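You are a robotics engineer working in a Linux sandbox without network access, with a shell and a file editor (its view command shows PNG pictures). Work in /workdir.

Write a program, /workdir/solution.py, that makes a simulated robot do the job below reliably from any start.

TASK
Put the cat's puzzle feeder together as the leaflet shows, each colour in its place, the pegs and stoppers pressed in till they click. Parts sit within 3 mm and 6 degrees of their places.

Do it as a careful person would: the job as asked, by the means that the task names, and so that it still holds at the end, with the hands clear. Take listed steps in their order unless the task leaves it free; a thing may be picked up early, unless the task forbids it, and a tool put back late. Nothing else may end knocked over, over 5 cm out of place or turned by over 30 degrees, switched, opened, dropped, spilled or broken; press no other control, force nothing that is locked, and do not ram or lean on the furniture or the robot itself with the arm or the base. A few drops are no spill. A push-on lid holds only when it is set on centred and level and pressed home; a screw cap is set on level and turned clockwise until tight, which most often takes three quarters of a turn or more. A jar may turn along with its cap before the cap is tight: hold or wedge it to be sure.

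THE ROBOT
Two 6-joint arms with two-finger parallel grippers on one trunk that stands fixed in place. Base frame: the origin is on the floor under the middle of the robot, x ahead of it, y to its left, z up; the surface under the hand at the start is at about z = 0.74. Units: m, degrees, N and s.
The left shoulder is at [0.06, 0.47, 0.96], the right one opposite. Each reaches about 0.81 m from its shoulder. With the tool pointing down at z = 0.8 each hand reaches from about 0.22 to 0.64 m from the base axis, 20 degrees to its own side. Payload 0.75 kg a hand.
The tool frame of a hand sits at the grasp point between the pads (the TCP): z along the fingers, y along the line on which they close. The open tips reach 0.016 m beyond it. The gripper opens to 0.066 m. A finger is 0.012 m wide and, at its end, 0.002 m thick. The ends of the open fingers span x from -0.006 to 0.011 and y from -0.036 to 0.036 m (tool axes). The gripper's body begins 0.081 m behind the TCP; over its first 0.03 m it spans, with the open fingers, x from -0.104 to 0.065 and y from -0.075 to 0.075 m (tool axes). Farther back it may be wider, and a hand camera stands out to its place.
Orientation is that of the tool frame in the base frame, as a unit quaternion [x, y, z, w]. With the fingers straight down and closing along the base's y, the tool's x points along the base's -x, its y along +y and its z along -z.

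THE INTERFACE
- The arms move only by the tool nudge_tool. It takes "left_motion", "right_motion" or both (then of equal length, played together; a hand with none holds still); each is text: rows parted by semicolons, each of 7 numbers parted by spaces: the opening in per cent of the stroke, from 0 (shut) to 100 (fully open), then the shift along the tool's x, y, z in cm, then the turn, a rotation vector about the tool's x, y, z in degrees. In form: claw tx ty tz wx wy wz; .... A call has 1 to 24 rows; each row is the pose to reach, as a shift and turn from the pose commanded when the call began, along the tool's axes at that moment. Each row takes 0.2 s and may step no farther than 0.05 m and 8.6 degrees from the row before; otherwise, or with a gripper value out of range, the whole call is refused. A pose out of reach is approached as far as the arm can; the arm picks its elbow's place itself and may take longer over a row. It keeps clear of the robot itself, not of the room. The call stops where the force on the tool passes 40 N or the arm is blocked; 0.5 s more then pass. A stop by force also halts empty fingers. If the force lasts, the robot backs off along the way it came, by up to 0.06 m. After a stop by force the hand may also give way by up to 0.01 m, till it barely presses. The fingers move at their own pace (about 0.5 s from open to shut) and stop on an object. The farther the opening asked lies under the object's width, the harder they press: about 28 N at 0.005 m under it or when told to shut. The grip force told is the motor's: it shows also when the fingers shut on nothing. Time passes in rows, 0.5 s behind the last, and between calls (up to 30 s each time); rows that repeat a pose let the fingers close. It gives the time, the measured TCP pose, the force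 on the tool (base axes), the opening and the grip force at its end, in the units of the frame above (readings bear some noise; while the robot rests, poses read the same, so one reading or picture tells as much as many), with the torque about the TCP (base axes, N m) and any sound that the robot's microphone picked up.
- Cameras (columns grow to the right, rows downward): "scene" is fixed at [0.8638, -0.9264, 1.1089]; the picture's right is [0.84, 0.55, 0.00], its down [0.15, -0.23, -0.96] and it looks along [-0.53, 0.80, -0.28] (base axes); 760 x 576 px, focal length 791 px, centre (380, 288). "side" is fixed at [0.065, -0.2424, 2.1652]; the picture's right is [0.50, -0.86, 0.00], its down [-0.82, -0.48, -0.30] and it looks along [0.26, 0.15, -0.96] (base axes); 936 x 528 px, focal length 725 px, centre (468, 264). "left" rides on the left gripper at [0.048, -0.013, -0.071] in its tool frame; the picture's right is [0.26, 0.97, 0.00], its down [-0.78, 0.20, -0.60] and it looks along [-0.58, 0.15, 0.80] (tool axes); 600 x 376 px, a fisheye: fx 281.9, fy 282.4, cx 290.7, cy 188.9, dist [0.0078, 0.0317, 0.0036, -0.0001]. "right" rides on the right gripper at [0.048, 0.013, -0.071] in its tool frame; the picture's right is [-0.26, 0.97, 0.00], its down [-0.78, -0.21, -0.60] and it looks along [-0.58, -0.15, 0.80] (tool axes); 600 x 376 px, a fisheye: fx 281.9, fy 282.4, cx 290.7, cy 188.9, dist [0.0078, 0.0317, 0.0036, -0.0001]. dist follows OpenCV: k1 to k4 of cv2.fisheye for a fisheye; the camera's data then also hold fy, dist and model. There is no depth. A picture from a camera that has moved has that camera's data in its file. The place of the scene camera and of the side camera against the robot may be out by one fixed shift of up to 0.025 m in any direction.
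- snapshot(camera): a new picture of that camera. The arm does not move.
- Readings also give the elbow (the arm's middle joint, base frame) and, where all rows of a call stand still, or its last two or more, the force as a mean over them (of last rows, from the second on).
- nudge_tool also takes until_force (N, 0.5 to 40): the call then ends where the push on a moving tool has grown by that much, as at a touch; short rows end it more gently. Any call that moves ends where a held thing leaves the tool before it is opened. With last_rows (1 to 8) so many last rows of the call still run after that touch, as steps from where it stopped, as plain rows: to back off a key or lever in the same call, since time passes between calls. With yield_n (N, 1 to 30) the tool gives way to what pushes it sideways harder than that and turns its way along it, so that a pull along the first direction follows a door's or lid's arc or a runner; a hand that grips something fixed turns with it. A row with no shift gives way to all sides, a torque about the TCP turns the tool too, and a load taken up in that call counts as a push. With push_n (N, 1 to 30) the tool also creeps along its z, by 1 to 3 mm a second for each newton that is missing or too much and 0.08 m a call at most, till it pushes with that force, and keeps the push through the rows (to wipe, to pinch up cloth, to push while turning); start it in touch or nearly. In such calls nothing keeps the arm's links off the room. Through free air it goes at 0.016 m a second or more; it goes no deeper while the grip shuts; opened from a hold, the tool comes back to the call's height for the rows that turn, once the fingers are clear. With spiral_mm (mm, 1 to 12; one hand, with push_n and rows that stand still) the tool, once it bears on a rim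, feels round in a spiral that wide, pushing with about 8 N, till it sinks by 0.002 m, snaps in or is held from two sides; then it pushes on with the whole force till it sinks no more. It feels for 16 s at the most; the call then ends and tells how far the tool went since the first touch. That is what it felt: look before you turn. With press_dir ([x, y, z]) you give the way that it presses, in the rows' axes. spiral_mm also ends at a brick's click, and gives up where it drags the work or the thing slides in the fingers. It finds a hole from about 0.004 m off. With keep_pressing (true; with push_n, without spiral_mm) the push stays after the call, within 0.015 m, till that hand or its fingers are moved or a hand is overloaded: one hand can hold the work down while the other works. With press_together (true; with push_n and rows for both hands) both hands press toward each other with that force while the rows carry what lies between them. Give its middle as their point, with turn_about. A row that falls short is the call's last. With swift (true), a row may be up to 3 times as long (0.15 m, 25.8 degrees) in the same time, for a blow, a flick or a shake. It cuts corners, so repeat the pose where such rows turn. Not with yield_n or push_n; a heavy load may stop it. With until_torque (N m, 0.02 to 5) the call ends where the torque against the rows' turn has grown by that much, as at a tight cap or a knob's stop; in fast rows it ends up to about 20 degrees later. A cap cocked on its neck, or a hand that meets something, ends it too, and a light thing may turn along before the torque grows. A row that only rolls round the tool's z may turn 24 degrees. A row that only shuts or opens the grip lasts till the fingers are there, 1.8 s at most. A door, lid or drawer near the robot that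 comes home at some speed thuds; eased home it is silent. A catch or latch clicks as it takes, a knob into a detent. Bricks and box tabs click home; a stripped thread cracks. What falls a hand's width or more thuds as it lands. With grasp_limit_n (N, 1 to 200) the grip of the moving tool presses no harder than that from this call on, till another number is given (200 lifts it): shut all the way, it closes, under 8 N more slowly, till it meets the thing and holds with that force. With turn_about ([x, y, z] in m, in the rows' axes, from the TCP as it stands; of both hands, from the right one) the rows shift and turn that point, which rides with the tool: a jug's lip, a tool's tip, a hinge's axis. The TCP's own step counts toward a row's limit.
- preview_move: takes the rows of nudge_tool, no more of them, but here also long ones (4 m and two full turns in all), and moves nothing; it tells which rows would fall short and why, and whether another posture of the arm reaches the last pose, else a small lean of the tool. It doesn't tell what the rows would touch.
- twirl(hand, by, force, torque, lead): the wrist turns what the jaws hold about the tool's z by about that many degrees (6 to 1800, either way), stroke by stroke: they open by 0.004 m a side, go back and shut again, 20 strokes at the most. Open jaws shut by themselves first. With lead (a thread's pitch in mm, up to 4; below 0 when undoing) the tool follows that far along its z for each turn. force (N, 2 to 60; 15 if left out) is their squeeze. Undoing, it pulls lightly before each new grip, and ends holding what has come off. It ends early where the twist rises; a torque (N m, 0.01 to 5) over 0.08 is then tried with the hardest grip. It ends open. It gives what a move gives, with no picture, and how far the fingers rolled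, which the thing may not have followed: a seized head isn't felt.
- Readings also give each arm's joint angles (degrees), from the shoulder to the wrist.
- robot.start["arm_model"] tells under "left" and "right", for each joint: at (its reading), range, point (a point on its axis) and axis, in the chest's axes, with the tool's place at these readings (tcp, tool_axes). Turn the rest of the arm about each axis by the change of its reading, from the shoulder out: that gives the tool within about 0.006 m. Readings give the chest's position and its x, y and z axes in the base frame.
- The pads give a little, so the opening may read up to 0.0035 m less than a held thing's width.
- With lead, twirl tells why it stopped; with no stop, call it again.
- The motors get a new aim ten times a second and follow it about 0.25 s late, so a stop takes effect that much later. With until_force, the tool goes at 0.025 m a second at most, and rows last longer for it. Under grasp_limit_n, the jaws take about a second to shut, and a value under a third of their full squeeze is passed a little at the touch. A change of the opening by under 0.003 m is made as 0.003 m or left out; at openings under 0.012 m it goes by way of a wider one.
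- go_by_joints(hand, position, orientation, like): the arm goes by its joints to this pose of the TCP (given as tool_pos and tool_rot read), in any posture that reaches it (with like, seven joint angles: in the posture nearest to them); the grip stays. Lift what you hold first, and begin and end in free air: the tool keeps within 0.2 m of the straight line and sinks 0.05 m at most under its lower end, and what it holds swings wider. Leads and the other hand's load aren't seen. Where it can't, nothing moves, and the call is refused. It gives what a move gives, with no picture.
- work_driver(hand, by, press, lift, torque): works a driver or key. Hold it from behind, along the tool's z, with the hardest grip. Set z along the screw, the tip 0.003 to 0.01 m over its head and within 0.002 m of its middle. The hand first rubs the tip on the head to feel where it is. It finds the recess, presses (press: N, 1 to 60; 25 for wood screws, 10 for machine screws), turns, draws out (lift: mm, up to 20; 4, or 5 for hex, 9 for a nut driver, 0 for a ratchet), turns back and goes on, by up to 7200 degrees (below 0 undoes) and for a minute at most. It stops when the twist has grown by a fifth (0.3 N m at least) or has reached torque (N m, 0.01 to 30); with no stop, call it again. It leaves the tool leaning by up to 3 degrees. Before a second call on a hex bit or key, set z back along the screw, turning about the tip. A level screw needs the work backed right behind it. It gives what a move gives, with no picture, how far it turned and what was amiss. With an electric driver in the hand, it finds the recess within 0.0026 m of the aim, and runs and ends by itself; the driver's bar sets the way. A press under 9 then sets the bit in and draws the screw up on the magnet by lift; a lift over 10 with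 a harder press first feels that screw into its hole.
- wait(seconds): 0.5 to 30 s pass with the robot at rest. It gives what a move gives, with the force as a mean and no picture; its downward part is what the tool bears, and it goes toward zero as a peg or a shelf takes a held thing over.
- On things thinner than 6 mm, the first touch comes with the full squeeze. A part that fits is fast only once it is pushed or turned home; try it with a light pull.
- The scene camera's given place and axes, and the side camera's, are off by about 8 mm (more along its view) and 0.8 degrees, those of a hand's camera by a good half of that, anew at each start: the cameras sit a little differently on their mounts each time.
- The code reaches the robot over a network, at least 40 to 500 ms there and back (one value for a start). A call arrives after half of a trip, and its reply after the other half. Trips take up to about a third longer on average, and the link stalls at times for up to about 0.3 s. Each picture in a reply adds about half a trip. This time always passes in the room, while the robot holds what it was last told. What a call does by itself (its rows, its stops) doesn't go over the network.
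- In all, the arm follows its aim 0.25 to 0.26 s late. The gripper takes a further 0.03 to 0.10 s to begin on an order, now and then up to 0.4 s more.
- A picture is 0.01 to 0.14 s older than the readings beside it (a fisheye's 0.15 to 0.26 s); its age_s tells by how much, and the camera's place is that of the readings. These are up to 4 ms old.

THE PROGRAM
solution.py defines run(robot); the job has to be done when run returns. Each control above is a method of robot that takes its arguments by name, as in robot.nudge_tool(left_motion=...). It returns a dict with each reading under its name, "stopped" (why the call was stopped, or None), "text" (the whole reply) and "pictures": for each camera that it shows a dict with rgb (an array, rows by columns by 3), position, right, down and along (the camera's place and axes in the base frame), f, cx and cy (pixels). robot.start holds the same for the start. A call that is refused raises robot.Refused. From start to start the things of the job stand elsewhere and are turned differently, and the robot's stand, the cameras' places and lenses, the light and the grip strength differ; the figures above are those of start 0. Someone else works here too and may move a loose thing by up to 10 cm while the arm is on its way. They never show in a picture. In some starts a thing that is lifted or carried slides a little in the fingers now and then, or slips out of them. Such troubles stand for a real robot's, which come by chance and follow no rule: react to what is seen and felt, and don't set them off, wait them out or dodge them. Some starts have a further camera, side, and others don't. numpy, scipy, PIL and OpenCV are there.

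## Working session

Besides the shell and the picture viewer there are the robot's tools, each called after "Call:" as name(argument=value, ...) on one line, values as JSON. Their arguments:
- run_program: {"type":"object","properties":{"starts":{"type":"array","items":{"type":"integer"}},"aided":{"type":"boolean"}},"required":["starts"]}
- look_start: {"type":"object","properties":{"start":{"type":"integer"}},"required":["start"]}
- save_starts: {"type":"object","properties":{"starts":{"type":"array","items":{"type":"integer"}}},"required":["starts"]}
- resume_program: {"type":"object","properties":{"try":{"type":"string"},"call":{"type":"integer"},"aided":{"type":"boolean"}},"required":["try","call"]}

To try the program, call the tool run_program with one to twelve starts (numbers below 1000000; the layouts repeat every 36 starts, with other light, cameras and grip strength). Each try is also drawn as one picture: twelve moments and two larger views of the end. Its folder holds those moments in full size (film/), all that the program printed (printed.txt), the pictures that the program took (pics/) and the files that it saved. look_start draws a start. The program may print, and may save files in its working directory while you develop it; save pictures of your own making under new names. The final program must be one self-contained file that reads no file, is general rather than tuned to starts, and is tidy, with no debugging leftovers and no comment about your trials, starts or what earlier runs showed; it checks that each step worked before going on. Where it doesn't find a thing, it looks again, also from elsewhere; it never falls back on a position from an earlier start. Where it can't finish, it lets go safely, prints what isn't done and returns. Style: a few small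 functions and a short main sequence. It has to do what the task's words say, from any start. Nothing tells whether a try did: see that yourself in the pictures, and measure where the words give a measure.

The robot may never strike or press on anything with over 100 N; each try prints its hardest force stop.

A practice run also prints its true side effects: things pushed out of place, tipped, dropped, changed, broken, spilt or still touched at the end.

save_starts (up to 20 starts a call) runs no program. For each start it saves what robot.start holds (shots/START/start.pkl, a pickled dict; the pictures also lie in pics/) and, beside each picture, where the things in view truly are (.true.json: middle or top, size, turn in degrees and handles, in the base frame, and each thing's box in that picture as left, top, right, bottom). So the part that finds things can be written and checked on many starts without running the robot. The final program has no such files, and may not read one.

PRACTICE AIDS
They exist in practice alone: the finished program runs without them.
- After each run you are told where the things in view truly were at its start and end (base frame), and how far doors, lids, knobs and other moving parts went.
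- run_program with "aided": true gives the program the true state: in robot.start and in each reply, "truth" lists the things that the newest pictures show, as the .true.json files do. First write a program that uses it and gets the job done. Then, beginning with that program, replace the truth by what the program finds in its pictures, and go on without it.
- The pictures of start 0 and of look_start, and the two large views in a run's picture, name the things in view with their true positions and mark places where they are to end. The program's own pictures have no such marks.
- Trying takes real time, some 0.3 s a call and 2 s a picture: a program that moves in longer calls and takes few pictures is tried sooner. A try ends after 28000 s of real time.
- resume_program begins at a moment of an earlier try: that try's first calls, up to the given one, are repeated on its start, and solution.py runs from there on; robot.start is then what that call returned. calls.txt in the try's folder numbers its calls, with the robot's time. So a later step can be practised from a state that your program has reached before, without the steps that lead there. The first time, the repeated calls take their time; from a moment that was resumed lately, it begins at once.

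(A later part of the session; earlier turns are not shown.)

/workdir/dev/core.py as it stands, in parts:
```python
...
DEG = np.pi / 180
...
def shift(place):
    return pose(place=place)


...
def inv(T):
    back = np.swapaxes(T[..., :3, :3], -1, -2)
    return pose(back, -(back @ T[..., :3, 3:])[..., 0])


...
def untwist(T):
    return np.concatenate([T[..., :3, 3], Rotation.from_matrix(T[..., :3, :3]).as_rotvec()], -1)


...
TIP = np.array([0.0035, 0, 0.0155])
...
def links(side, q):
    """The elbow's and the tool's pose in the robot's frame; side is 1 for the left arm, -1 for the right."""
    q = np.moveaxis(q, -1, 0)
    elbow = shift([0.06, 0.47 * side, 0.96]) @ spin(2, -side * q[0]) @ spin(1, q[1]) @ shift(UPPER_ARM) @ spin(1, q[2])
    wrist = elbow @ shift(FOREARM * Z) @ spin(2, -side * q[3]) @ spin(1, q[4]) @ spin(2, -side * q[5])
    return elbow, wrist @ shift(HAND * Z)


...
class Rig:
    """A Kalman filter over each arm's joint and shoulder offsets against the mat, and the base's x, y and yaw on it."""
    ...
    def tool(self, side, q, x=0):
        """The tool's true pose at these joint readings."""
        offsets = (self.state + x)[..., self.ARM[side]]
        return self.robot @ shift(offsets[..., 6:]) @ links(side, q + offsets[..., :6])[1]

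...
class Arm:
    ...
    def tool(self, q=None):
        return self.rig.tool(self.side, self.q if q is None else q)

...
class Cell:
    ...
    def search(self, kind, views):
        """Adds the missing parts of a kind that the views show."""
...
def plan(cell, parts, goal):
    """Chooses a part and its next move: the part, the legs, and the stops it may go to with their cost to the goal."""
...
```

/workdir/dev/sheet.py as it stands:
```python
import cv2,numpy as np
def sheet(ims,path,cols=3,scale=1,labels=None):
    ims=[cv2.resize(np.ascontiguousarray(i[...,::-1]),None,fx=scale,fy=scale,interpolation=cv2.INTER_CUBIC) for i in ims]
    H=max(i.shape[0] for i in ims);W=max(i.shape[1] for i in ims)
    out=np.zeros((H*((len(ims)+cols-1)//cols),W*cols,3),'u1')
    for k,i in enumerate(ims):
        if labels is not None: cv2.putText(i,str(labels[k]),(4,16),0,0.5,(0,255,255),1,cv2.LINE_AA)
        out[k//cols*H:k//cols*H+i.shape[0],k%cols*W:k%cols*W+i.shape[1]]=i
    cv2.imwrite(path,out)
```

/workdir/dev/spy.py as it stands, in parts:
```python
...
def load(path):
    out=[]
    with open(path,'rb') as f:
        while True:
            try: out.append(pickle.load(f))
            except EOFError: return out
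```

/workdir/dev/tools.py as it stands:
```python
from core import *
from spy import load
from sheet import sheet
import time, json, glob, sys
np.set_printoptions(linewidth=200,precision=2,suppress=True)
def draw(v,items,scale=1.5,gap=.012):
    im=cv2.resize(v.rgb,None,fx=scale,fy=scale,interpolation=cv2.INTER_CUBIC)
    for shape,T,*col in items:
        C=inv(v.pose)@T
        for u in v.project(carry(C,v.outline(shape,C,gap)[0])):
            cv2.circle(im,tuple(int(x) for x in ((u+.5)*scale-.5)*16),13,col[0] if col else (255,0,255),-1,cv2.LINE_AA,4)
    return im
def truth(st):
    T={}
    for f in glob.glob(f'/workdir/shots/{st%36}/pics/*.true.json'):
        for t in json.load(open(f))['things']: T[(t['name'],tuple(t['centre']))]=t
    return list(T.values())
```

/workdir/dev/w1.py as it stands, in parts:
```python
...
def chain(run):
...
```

```bash
cd /workdir/dev; cat > w6.py <<'E'
import re,sys,numpy as np
for f in sys.argv[1:]:
    kind=None; ev=[]; 
    for l in open(f):
        if '=====' in l: kind=l.split('=====')[1].split('[')[0].strip()
        m=re.search(r'(\d+) insert entry (\d+) lean (\S+)',l)
        if m: cur=[kind,m[1],m[2],m[3],[], '']; ev.append(cur); live=True; continue
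        if not ev or not live: continue
        m=re.search(r' at \[([^]]*)\].*F \[([^]]*)\]',l)
        if m: cur[4].append([float(x) for x in m[1].split()]+[float(m[2].split()[2])])
        if 'heard' in l: cur[5]+=' '+l.split('heard:')[1].strip(' |\n')+'@F%.0f'%cur[4][-1][3]
        if ' put ' in l or 'TROUBLE' in l: cur[5]+=' '+(l.split('put')[1].strip() if ' put ' in l else l.split('TROUBLE')[1][:12]+l.strip()[45:60]); live=False
    for k,n,e,ln,A,end in ev:
        if int(e): print(k[:7],n,'L'+ln,' '.join('(%.1f %.1f %.0f)'%tuple(a[:3]) for a in [a for a in A if a[2]<-.6][-7:] if abs(a[0])<20),end)
E
python w6.py /tmp/t72 /tmp/t75 | cut -c1-190
```

```text
post 65 L-11 (-0.4 -1.3 -1) (1.1 1.6 -1) (0.4 1.3 -6) (0.2 0.9 -14) (0.2 1.0 -14)  True [0. 0.8 1. ]
post 131 L38 (1.3 0.5 -3) (-3.6 -0.4 -14) (-3.6 -0.3 -14)  True [0. 1.5 2.1]
drum 181 L25 (0.2 0.7 -4) (0.6 -0.8 -22) (0.6 -0.5 -23)  True [0. 1.8 0.8]
stopper 213 L-60 (-0.7 0.6 -6) (-4.8 0.7 -14) (-7.2 -0.3 -15) (-13.3 0.7 -18)   stopped in  held thing lef
stopper 252 L79 (0.2 -0.7 -4) (-6.7 7.0 -17) (-13.5 8.7 -20) (-17.1 8.8 -20) (-19.9 8.5 -20)   stopped in  force on the t
stopper 299 L-55 (-0.5 -0.6 -5) (0.1 2.3 -5) (2.1 0.2 -6) (7.3 1.1 -9) (17.3 4.5 -29)   stopped in e force on the 
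stopper 349 L49 (-1.2 -2.1 -1) (0.8 1.0 -5) (1.3 0.8 -6) (-2.5 -0.3 -16) (-5.9 -1.1 -18) (-11.2 -1.2 -25)   stopped in  force on the t
tall pe 451 L61 (0.1 0.8 -3) (0.9 0.6 -3) (0.7 0.7 -3) (-1.0 0.5 -2)   stopped in e force on the 
tall pe 629 L60 (-0.1 0.8 -2) (-0.1 0.7 -4) (1.2 0.1 -13) (3.0 0.5 -13) (7.7 0.9 -14)  snap@F6  stopped in e held thing le
tall pe 815 L60 (0.5 0.8 -3) (0.6 0.4 -12) (3.4 0.1 -13) (8.4 0.5 -14)  snap@F9  stopped in e held thing le
tall pe 955 L74    stopped in he force on the
short p 1460 L54 (-0.0 6.2 -2) (7.4 -2.3 -2) (-2.1 -8.7 -2) (5.2 0.0 -1) (-0.6 5.1 -4) (-1.2 -7.0 -4)   stopped in he force on the
fence 1667 L1 (16.3 14.6 -1) (14.2 12.1 -2) (1.6 -1.9 -3) (6.2 3.3 -3) (5.0 3.7 -3) (4.2 4.4 -3) (3.9 4.8 -3)  False [ 0. 15. 90.2]
fence 1705 L-1 (1.0 1.4 -3) (0.5 -0.3 -13) (0.5 -0.3 -16) (0.6 -0.3 -16)   the fence i
fence 1819 L4 (0.9 -2.7 -2) (-1.0 -0.9 -2) (1.9 0.3 -1) (0.7 0.4 -13) (0.8 0.4 -15) (0.8 0.4 -15)  False [0. 3.5 1.2]
fence 1866 L-2 (3.3 -2.3 -1) (0.4 -0.7 -5) (0.0 2.2 -10) (0.0 2.2 -10)  False [0. 3.1 3.4]
fence 1899 L3 (-0.2 -0.4 -5) (-0.3 0.5 -8) (-0.2 0.5 -8)  False [0. 4.3 3.7]
fence 1926 L5 (-4.0 -2.8 -1) (-4.7 -1.9 -2)  False [ 0. 11.4 92.9]
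well 1992 L9 (0.4 0.7 -4) (0.1 0.1 -13) (0.0 0.1 -13)  True [0. 1.5 0.7]
well 2096 L41    stopped in he force on the
red cov 2169 L9 (-1.7 -0.8 -6) (-2.6 -1.4 -11) (-2.4 -1.1 -10)  False [ 0. 16.9 10.8]
red cov 2200 L10 (-0.5 -0.1 -5) (-4.2 -0.6 -12) (-4.4 -0.7 -12)  False [ 0. 17.2 1.3]
red cov 2232 L-2 (-2.1 -0.4 -5) (-4.2 -2.4 -14) (-4.3 -2.3 -14)  False [ 0. 17.4 0.9]
red cov 2264 L-2 (-0.2 0.3 -5) (-3.1 -1.8 -12) (-3.3 -1.9 -13)  False [ 0. 17.1 1.4]
yellow  2294 L10 (-1.7 -0.8 -6) (-0.8 -0.5 -8) (-0.8 -0.7 -8)   the yellow was
blue co 2524 L31    stopped in e force on the 
post 45 L-20 (-0.1 -0.2 -1) (-0.4 -0.3 -1) (-0.2 0.6 -2) (-1.2 -0.3 -12) (-0.9 0.3 -15) (-0.9 0.4 -15)  True [0. 0.5 1.8]
post 95 L-9 (-0.7 -0.0 -5) (-0.8 0.4 -15) (-0.8 0.4 -15)  True [0. 0.5 0.5]
drum 123 L-10 (-0.8 0.7 -8) (-1.6 2.2 -23) (-1.5 2.2 -23)  True [0. 1.8 1. ]
stopper 214 L50 (-1.8 -1.8 -12) (-2.6 1.0 -13) (-4.1 1.0 -14) (-8.6 1.8 -16) (-10.0 0.5 -17)  snap@F11  stopped in  force on the t
tall pe 559 L49 (-1.1 -0.2 -4) (-1.0 -0.2 -10) (1.3 -0.5 -12) (3.1 0.3 -13) (7.4 1.0 -16)   stopped in e force on the 
tall pe 631 L50 (0.8 -2.2 -11) (-15.1 -23.1 -24) (-12.7 -23.4 -24) (-9.5 -22.6 -24) (-7.9 -22.7 -25) (-7.8 -22.7 -25)   the tall pe
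short p 1447 L50 (-1.6 -1.3 -4) (-0.9 -1.0 -9) (0.7 -0.9 -9) (2.7 -0.3 -12) (5.6 1.3 -13) (9.8 4.9 -19) (10.1 4.9 -20)   stopped in he force on the
fence 1879 L-1 (0.7 -1.7 -7) (0.8 -1.8 -16) (0.8 -1.7 -16)  False [0. 4.4 0.8]
fence 1962 L-3 (-0.6 0.1 -2)  False [ 0. 16.5 2.3]
fence 2197 L1 (15.5 9.8 -1) (10.1 12.4 -1) (6.7 5.6 -4) (5.3 6.3 -4) (4.8 6.0 -4)  False [ 0. 12.1 1.4]
fence 2280 L2 (1.3 1.7 -4) (0.8 2.4 -4) (0.3 2.8 -4)  False [0. 6.7 6.8]
fence 2364 L-8 (0.6 0.4 -3) (-0.1 -3.6 -10) (-0.2 -3.6 -10)  False [0. 3. 2.9]
fence 2448 L-10 (-0.3 0.3 -1) (0.3 -0.9 -1) (0.0 -1.2 -2) (-0.2 0.3 -2) (0.2 0.9 -2) (-0.3 -1.6 -10) (-0.3 -1.6 -10)  False [0. 2.4 6.4]
fence 2567 L-6 (-0.9 -1.2 -6) (-0.6 -1.1 -16) (-0.5 -1.2 -17)  False [0. 4.5 2.4]
fence 2646 L-0 (-0.6 -1.4 -6) (-0.4 -1.3 -12) (-0.4 -1.3 -12)  True [0. 1.3 2.2]
well 2730 L0 (0.5 0.5 -6) (-1.0 -0.3 -13) (-1.1 -0.4 -13)  True [0. 1.1 1. ]
well 2940 L-8 (-0.2 0.8 -2) (-0.7 -0.7 -7) (-1.4 -0.8 -13) (-1.3 -0.7 -13)  True [0. 1. 2.1]
well 3068 L39 (-2.4 1.8 -1) (1.3 -1.7 -12) (0.1 -0.5 -13) (-0.0 -0.5 -13)   the well is
well 3180 L40 (0.8 -1.6 -1) (-0.7 -0.5 -3) (-2.2 1.6 -1) (3.0 0.9 -1) (-1.2 -1.6 -5) (-0.3 -2.1 -14) (-0.3 -2.1 -14)  True [0. 1.9 0.1]
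red cov 3303 L-10 (1.0 0.1 -5) (-0.8 -1.3 -8) (-0.9 -1.4 -8)   the red cov
yellow  3541 L-10 (4.2 3.3 -1) (-0.9 0.9 -6) (-0.9 0.8 -8) (-0.8 0.8 -8)  True [0. 1.5 0.8]
blue co 3634 L-10 (1.2 0.2 -5) (0.2 0.6 -8) (0.1 0.8 -8)  True [0. 1.6 1.2]
```

```bash
cd /workdir/dev; cat > show.py <<'E'
"show.py run cols crop n... : sheet of the hook's pictures (first at or after call n); crop f=full, c=centre"
import sys,glob,cv2,numpy as np
from sheet import sheet
run,cols,crop=sys.argv[1],int(sys.argv[2]),sys.argv[3]; ims=[]; lab=[]
for a in sys.argv[4:]:
    if ':' in a: run,a=a.split(':')
    F=sorted(glob.glob(glob.glob(f'/workdir/runs/{run}')[0]+'/v/*.jpg')); f=[f for f in F if int(f.split('/')[-1][:4])>=int(a)][0]
    im=cv2.imread(f)[...,::-1]; lab.append(f.split('/')[-1][:-4])
    ims.append(cv2.resize(im,(600,376),interpolation=cv2.INTER_AREA) if crop=='f' else im[90:690,330:830] if crop=='c' else cv2.resize(im[90:690,330:830],None,fx=.6,fy=.6,interpolation=cv2.INTER_AREA))
sheet(ims,'/workdir/pics/a.png',cols,labels=lab)
E
awk '$1>=1860 && $1<=1900' /tmp/t75 | grep -v ' at ' | cut -c1-120;  python show.py 009_start75 4 c 1868 1876 1879 1896 2197 2215 2364 2380
```

```text
1867 survey 25 fe85 fe85 fe84 re88 ye78 bl85 ta71 we87 we86 we84 st71 po75 po85 dr83 st53 ta68 sh73 missing ['tall peg',
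1867 plan [243.9 -84.7 19.8] up [-0. -0. 1.] right w6 o22 lean -0 [0.4 0.2 0.2 0.4]
1869 recheck 0.79 [85.6 71.6 70. ] [0.7 0.4]
1874 closed w4.8 miss [ 0.3 0.1 0.9 0.1 0.3 -0. ]
1876 grip 68/87 w4.8 [ 1.6 1. 2.9 -5.8 2.7 0.4] reg [100. 36.] [100. 36.]
1879 grip 71/77 w4.8 [-0.7 -0.9 -0.1 5.9 -3. -1.1] reg [ 30. 343.] [ 31. 359.]
1879 insert entry 12 lean -1
1884 grip 64/76 w4.8 [-0.2 0. -0.2 -0.1 -0.7 -0. ] reg [ 23. 334.] [ 23. 363.]
1889 grip 70/76 w4.8 [ 0. -0. -0.2 0.1 -0. 0. ] reg [ 24. 334.] [ 26. 366.]
1897 recheck 0.64 [74.2 54. 90.3] [0.7 1.4]
1897 put False [0. 4.4 0.8]
```

View /workdir/pics/a.png

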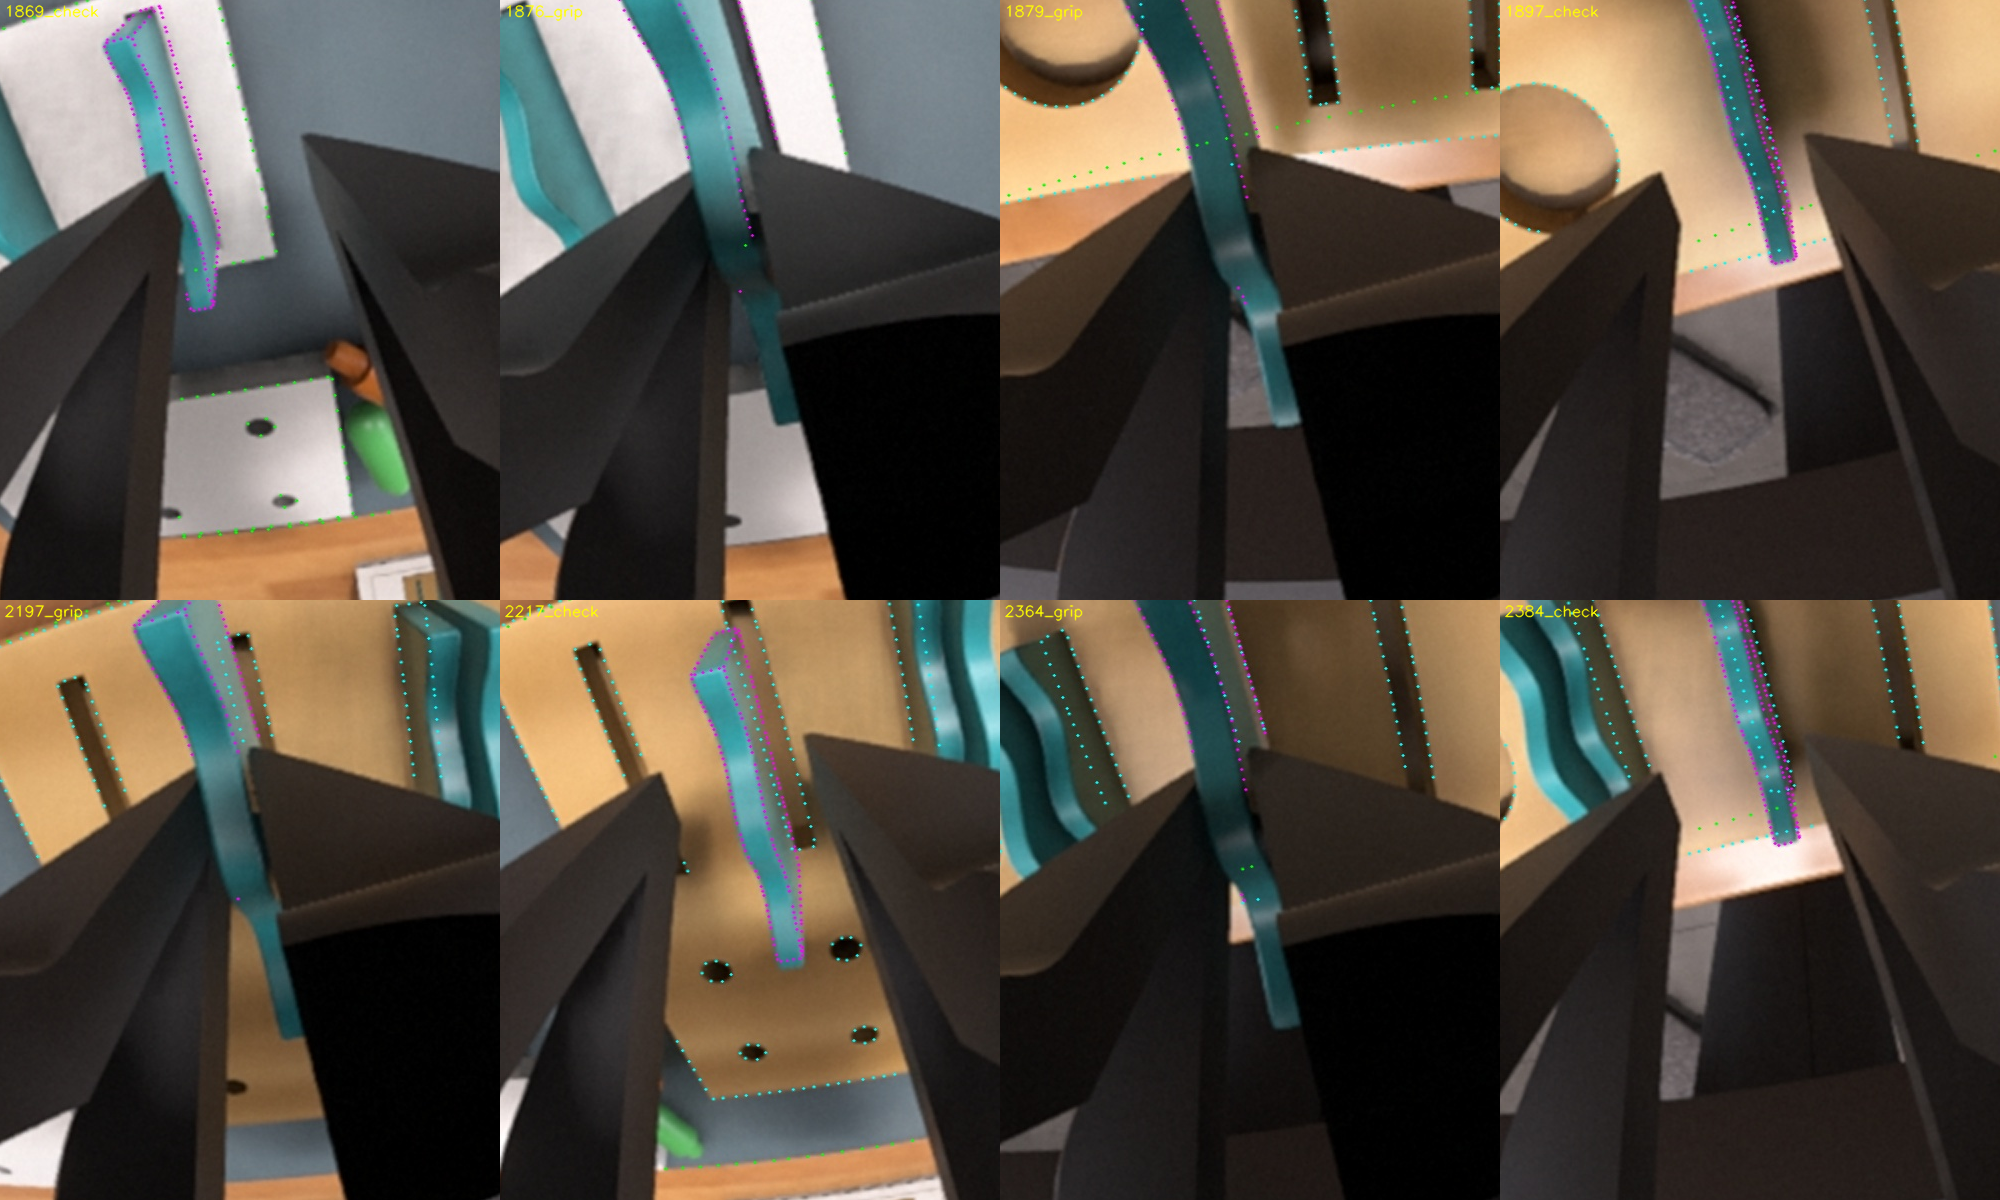

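```bash
cd /workdir/dev; cat > w7.py <<'E'
from w1 import *
np.set_printoptions(precision=1)
for run,ns in (('009_start72',(range(637,660),range(824,845))),('009_start75',(range(225,250),))):
  L,C=chain(run)
  for rg in ns:
    S=[c for c in C if c['n'] in rg]; k=[i for i,c in enumerate(S) if 'snap' in L[c['n']][2]['text']]
    if not k: print('none',[n for n,e in enumerate(L) if 'snap\n' in e[2]['text']+'\n' and 'heard' in e[2]['text']]); continue
    c0=S[max(k[0]-3,0)]; T0=links(c0['s'],c0['q'])[1]@shift(TIP); print('q',c0['q']/DEG)
    for c in S[max(k[0]-3,0):k[0]+3]:
        T=links(c['s'],c['q'])[1]@shift(TIP); r=L[c['n']][2]; h='left' if c['s']>0 else 'right'
        print(c['n'],'tip',(T-T0)[:3,3]*1e3,untwist(T@inv(T0))[3:]/DEG,'dq',(c['q']-c0['q'])/DEG,'lag',(c['q']-c['o'][-1])/DEG,'F',np.array(c['F']),np.array(r[h+'_wrist_torque'])*10,c['w'],'snap'*('snap' in r['text']))
E
python w7.py | sed -E 's/ +/ /g'
```

```text
q [ 22. 48.5 77.8 74.9 59. -111.4]
652 tip [0. 0. 0.] [0. 0. 0.] dq [0. 0. 0. 0. 0. 0.] lag [-0.2 2.4 -0.2 -0.2 0. -0.1] F [12.2 4.6 -6.9] [0.4 0.3 1.3] 0.0164 
653 tip [-0. -0.2 0.3] [-0.1 -0. 0.2] dq [-0. 0. -0.2 -0.2 0.2 0.1] lag [ 0.3 2.4 -0.4 -0.4 -0. 0.7] F [ 9.5 5.7 -6. ] [-0.1 0.6 -2.4] 0.0164 
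654 tip [ 0.8 -0.3 -4.1] [ 0.1 -0.3 0. ] dq [-0.1 0.5 -0.1 0.4 -0.2 -0.8] lag [ 0.3 0.5 -0.3 -0.5 0. 0.7] F [-1.7 -1.5 5.8] [0.1 1.1 1. ] 0.0164 
655 tip [ -0.7 -0.8 -13.5] [-0.9 -1.2 1.2] dq [ 0.1 1.5 -0.6 -0.7 -0.3 -1.9] lag [ 0.5 -0.1 -0.9 1.2 0.6 0.6] F [-3.6 -0.8 11.1] [ 2.5 1.2 -1.2] 0.0164 snap
656 tip [ -2.5 -1.2 -14.2] [-2.7 -3.4 2.7] dq [ 0.5 0.8 -0.5 -3. -1.1 -2.6] lag [ 1.1 -1.5 -1.3 3.4 0.5 -0.1] F [ 9.1 7.5 18.2] [ 4.9 2.3 -0.7] 0.0164 
657 tip [ -3.9 -4.1 -16.7] [-5. -4.9 4.1] dq [ 0.8 0.3 -0.6 -6.1 -1.8 -2.1] lag [ 1.1 -2.8 -1.9 4.8 0.6 -0.4] F [ 0.3 4.5 27.9] [5.5 0.6 1.1] 0.0167 
q [ 12.1 44.4 87.6 74.8 64.3 -121.2]
829 tip [0. 0. 0.] [0. 0. 0.] dq [0. 0. 0. 0. 0. 0.] lag [-0.3 2.1 0.1 -0.2 -0.2 -0.1] F [ 6.7 1.3 -6.4] [-0.8 -1.5 -0.8] 0.0164 
830 tip [ 1.2 -1.1 -5.6] [-0. -0.1 -0.2] dq [-0.1 0.7 -0.1 0.3 -0.2 -0.7] lag [-0.4 0.2 0.1 -0.2 0.1 0.1] F [-2.2 -1.4 6.1] [-0.5 0.8 0.7] 0.0164 
831 tip [ -0.1 -0.2 -14. ] [-1.2 -0.9 0.6] dq [ 0.2 1.4 -0.4 -0.5 -1. -1.6] lag [-0.2 -0.6 -0.3 1.6 0.3 0.1] F [-0.5 0.7 9.3] [ 4.3 -0.6 -0.2] 0.0164 
832 tip [ -1.8 -1.8 -15.7] [-2.9 -2.2 2.4] dq [ 0.4 1.2 -0.9 -3. -1.2 -1.7] lag [ 0.8 -1.5 -1.2 3.5 1.1 0. ] F [ 4.1 6.6 18.6] [ 5.7 1.1 -0.7] 0.0164 snap
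833 tip [ -3. -5. -17.6] [-5.2 -3.9 3.9] dq [ 0.6 0.5 -0.9 -5.7 -2.1 -1.9] lag [ 1. -2.9 -1.5 5.2 1.1 -0.2] F [ 6.4 8.2 28. ] [ 6.4 -0.7 -1.1] 0.0167 
834 tip [ -7.9 -25.6 -43.4] [-10.2 -3.8 6.1] dq [ -0.4 1.7 -0.9 -11.6 -3.2 -1.6] lag [-0. -2.3 -1.9 3.7 1. -0.4] F [ 4.8 1.9 -0.3] [-1. -0.5 0. ] 0.0 
none [251, 630]
```

```bash
cd /workdir/dev; awk '$1>=244 && $1<=255' /tmp/t75 | cut -c1-120; awk '$1>=224 && $1<=233' /tmp/t72 | cut -c1-120; python show.py 009_start72 5 s 203 211 224 250 262 297 310 347 360 009_start75:214 243 009_start72:441 451 488 629
```

```text
 244 grip 60/65 w20.9 [-0.6 0.2 2.6 0.2 3.9 0.2] reg [105. 188.] [105. 188.]
 245 at [-1.7 3.6 1.3] [0.4 0.2 0.2] F [15.3 -9.3 -4. ]
 246 at [-0.2 -0.3 2.9] [ 0.2 0.2 -0.2] F [14.5 -7.3 -5.7]
 247 at [ 0.7 -1.4 0.6] [-0.1 0.1 -0.2] F [ 0.6 -0.2 4.7]
 248 at [ 0.6 -1.7 0.9] [-0.5 0. 0.1] F [ 9.3 -6. -5.1]
 249 at [ -1.8 -1.8 -11.5] [-0.9 0.6 0.2] F [-9.6 4.4 3.2]
 250 at [ -2.6 1. -12.9] [ 1. 0.8 -0.7] F [-4.8 1.8 10.9]
 251 TEXT | heard: snap
 251 at [ -4.1 1. -14.3] [ 3. 2.6 -2. ] F [ 4.7 -4.2 19.4]
 252 at [ -8.6 1.8 -16.1] [ 4.7 4.6 -3.6] F [-0.4 -2.6 27.4]
 253 at [-10. 0.5 -16.9] [ 6.5 6.7 -5. ] F [ 2.4 -5.5 35.5]
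 254 TEXT | | stopped in row 5 (left hand): the force on the tool passed its limit at 44 N (the readings are from after 
 255 TROUBLE stopped in row 5 (left hand): the force on the tool passed its limit at 44 N (the readings are from after t
 224 at [ 0. -0.6 0.6] [-0.1 -0.1 -0.1] F [-12.7 4.6 2.4]
 225 at [-0.8 -0.8 1. ] [-0.2 0.4 -0.3] F [-1.8 0.2 -6.1]
 226 at [-0.7 0.3 1.8] [ 0.2 0.2 -0.1] F [12. -5.1 -5.9]
 227 at [-0.7 0.6 -5.8] [ 0.3 0.1 -0. ] F [ 0.6 -0.2 4.1]
 228 at [ -4.8 0.7 -14.3] [ 1.4 1.2 -0.8] F [-2.1 1.4 10. ]
 229 at [ -7.2 -0.3 -15.4] [ 2.7 3.2 -2.2] F [-3.4 0.8 18. ]
 230 at [-13.3 0.7 -18.5] [ 5.3 5.7 -4. ] F [ 3.8 0.1 29.1]
 231 TEXT | stopped in row 4 (left hand): the held thing left the tool; the commanded pose is now the measured one
 232 TROUBLE stopped in row 4 (left hand): the held thing left the tool; the commanded pose is now the measured one
```

View /workdir/pics/a.png

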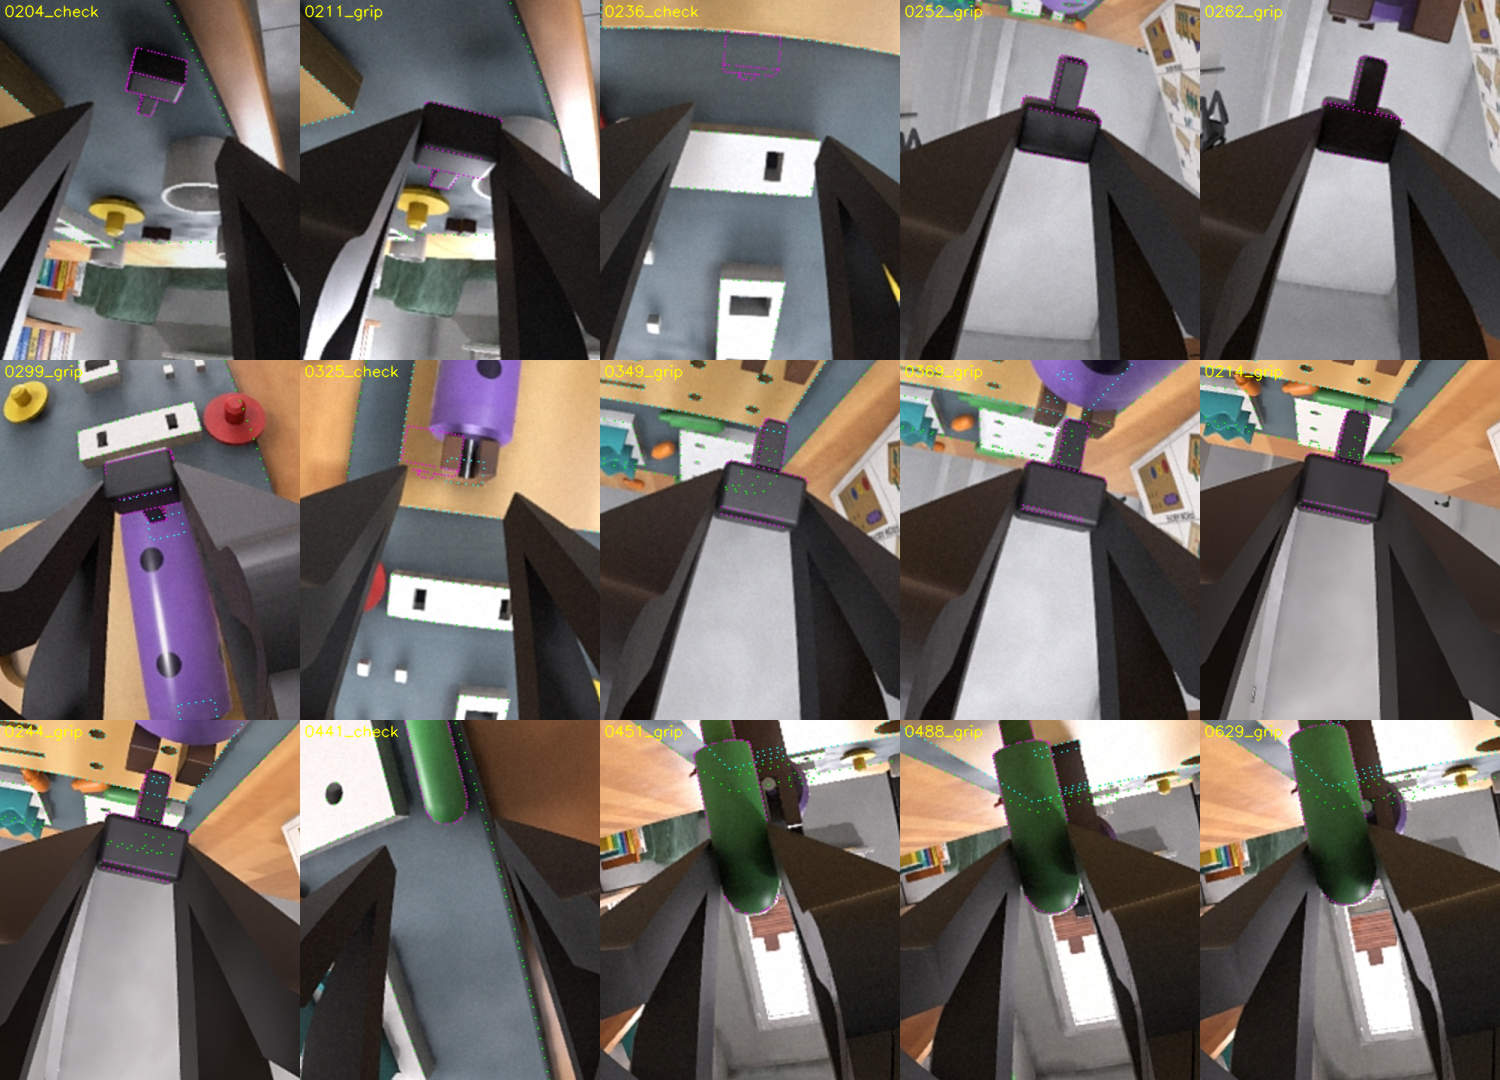

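```bash
cd /workdir/dev; cat > w8.py <<'E'
from w1 import *
import pickle,re
np.set_printoptions(precision=0)
for run in ('009_start72','009_start75'):
  L,C=chain(run); P=sorted(glob.glob(f'../runs/{run}/v/*plan.pkl'))
  for c in C:
    t=L[c['n']][2]['text']; m=re.search(r'(\w+ \w+) leant on something, up to (\d+)',t)
    if m or (c['stop'] and 'force' in str(c['stop'])):
        st=pickle.load(open([p for p in P if int(p.split('/')[-1][:4])<=c['n']][-1],'rb')); rig=Rig(); rig.__dict__=st['rig']; T=rig.tool(c['s'],c['q'])
        print(run[-2:],c['n'],m.groups() if m else 'STOP','LR'[c['s']<0],'rows',len(c['o']),'tip',T[:3,3]*1e3,'z',T[:3,2]*100,'x',T[:3,0]*100,'q',c['q']/DEG,'F',np.array(c['F']))
E
python w8.py | sed -E 's/ +/ /g; s/\. / /g; s/\.\]/]/g'
```

```text
72 269 STOP L rows 5 tip [-137 71 111] z [ 85 -0 -53] x [-51 20 -83] q [ 25 44 80 75 53 -120] F [-1 -1 0]
72 319 STOP R rows 5 tip [-107 59 100] z [-71 4 -70] x [-69 -23 69] q [ 40 61 41 42 55 103] F [ 8 8 -1]
72 379 STOP L rows 4 tip [-34 52 103] z [ 70 5 -71] x [-71 17 -69] q [ 39 51 61 47 44 -83] F [-3 2 1]
72 509 STOP R rows 4 tip [82 70 40] z [-79 -3 -61] x [ 60 15 -79] q [ 20 51 78 67 58 -119] F [ 6 3 -2]
72 1000 STOP R rows 4 tip [141 70 85] z [-95 3 -31] x [ 31 2 -95] q [ 10 48 88 86 72 -131] F [ 3 2 -1]
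72 1184 STOP R rows 4 tip [402 128 17] z [ 57 40 -72] x [-57 -45 -69] q [ 15 45 91 -63 49 118] F [ 8 1 -2]
72 1345 STOP R rows 4 tip [488 -56 2] z [-13 -58 -80] x [-19 -78 59] q [-13 46 88 0 85 5] F [2 0 2]
72 1471 STOP R rows 6 tip [38 14 60] z [-24 93 -27] x [ 11 -25 -96] q [ 55 44 108 -130 57 160] F [-1 -1 1]
72 1585 STOP R rows 4 tip [483 89 2] z [ 18 47 -86] x [29 81 51] q [ -5 35 109 -50 12 -114] F [ 2 -0 1]
72 1646 STOP R rows 4 tip [461 100 1] z [ 19 47 -86] x [30 81 50] q [ -2 36 107 -49 15 -111] F [-2 -0 0]
72 1655 STOP R rows 3 tip [261 -76 37] z [ 3 -0 -100] x [ -2 -100 0] q [ 26 21 118 -1 44 32] F [ 1 -2 3]
72 1692 STOP R rows 3 tip [249 -72 56] z [ 15 4 -99] x [ 0 -100 -4] q [ 31 20 115 -11 50 43] F [-3 -2 3]
72 2147 STOP R rows 3 tip [ 13 -47 43] z [-77 -10 -63] x [ 64 -12 -76] q [ 33 42 96 76 50 -107] F [ 7 4 -2]
72 2555 STOP L rows 3 tip [ -0 -48 81] z [ 26 2 -96] x [-97 0 -26] q [ 54 57 43 9 68 -35] F [ 10 -13 3]
75 254 STOP L rows 5 tip [-31 54 106] z [ 66 -2 -75] x [-73 20 -65] q [ 32 44 71 46 49 -97] F [-5 2 -1]
75 579 STOP R rows 4 tip [72 56 39] z [-66 19 -72] x [ 73 -4 -68] q [ 35 49 77 58 31 -96] F [-2 -1 2]
75 1138 STOP R rows 4 tip [376 -71 66] z [ 20 -44 -88] x [ 45 -76 48] q [ 21 32 96 -1 80 -11] F [0 0 2]
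75 1469 STOP R rows 4 tip [ 37 -43 42] z [-65 -10 -76] x [ 69 34 -64] q [ 41 46 80 55 44 -111] F [-2 -3 2]
75 3052 ('left wrist', '17') L rows 15 tip [ 22 -6 186] z [86 27 43] x [ -7 -77 64] q [ 42 52 94 152 84 -31] F [ 3 6 24]
75 3054 ('left wrist', '17') R rows 16 tip [ 88 22 235] z [-54 -35 -76] x [-58 -50 64] q [ 31 59 16 43 103 90] F [-7 -5 0]
75 3056 ('left wrist', '17') R rows 3 tip [ 65 16 229] z [-55 -33 -77] x [-58 -51 63] q [ 34 62 11 42 102 92] F [ 4 3 -1]
75 3057 ('left wrist', '17') R rows 2 tip [ 68 18 225] z [-54 -33 -77] x [-59 -51 63] q [ 33 60 15 41 100 91] F [-2 0 -3]
75 3058 ('left wrist', '17') R rows 3 tip [ 53 9 203] z [-54 -32 -78] x [-59 -51 62] q [35 56 27 40 93 87] F [20 14 1]
75 3059 ('left wrist', '17') R rows 2 tip [ 55 10 205] z [-55 -33 -77] x [-59 -50 63] q [35 56 28 41 93 87] F [11 7 -1]
75 3060 ('left wrist', '17') R rows 4 tip [ 56 9 205] z [-55 -33 -77] x [-59 -50 63] q [35 55 29 41 92 86] F [20 14 2]
75 3061 ('left wrist', '17') L rows 4 tip [ 23 -5 187] z [86 27 43] x [ -8 -77 64] q [ 42 52 94 153 84 -31] F [ 7 3 19]
75 3062 ('left wrist', '17') L rows 6 tip [-11 -17 196] z [84 23 50] x [-11 -82 57] q [ 40 50 100 150 93 -35] F [ 18 -18 13]
75 3063 ('left wrist', '14') L rows 12 tip [-190 -122 274] z [ 81 -44 -40] x [-35 -89 28] q [ 15 8 111 63 88 -16] F [ 9 -2 -2]
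```

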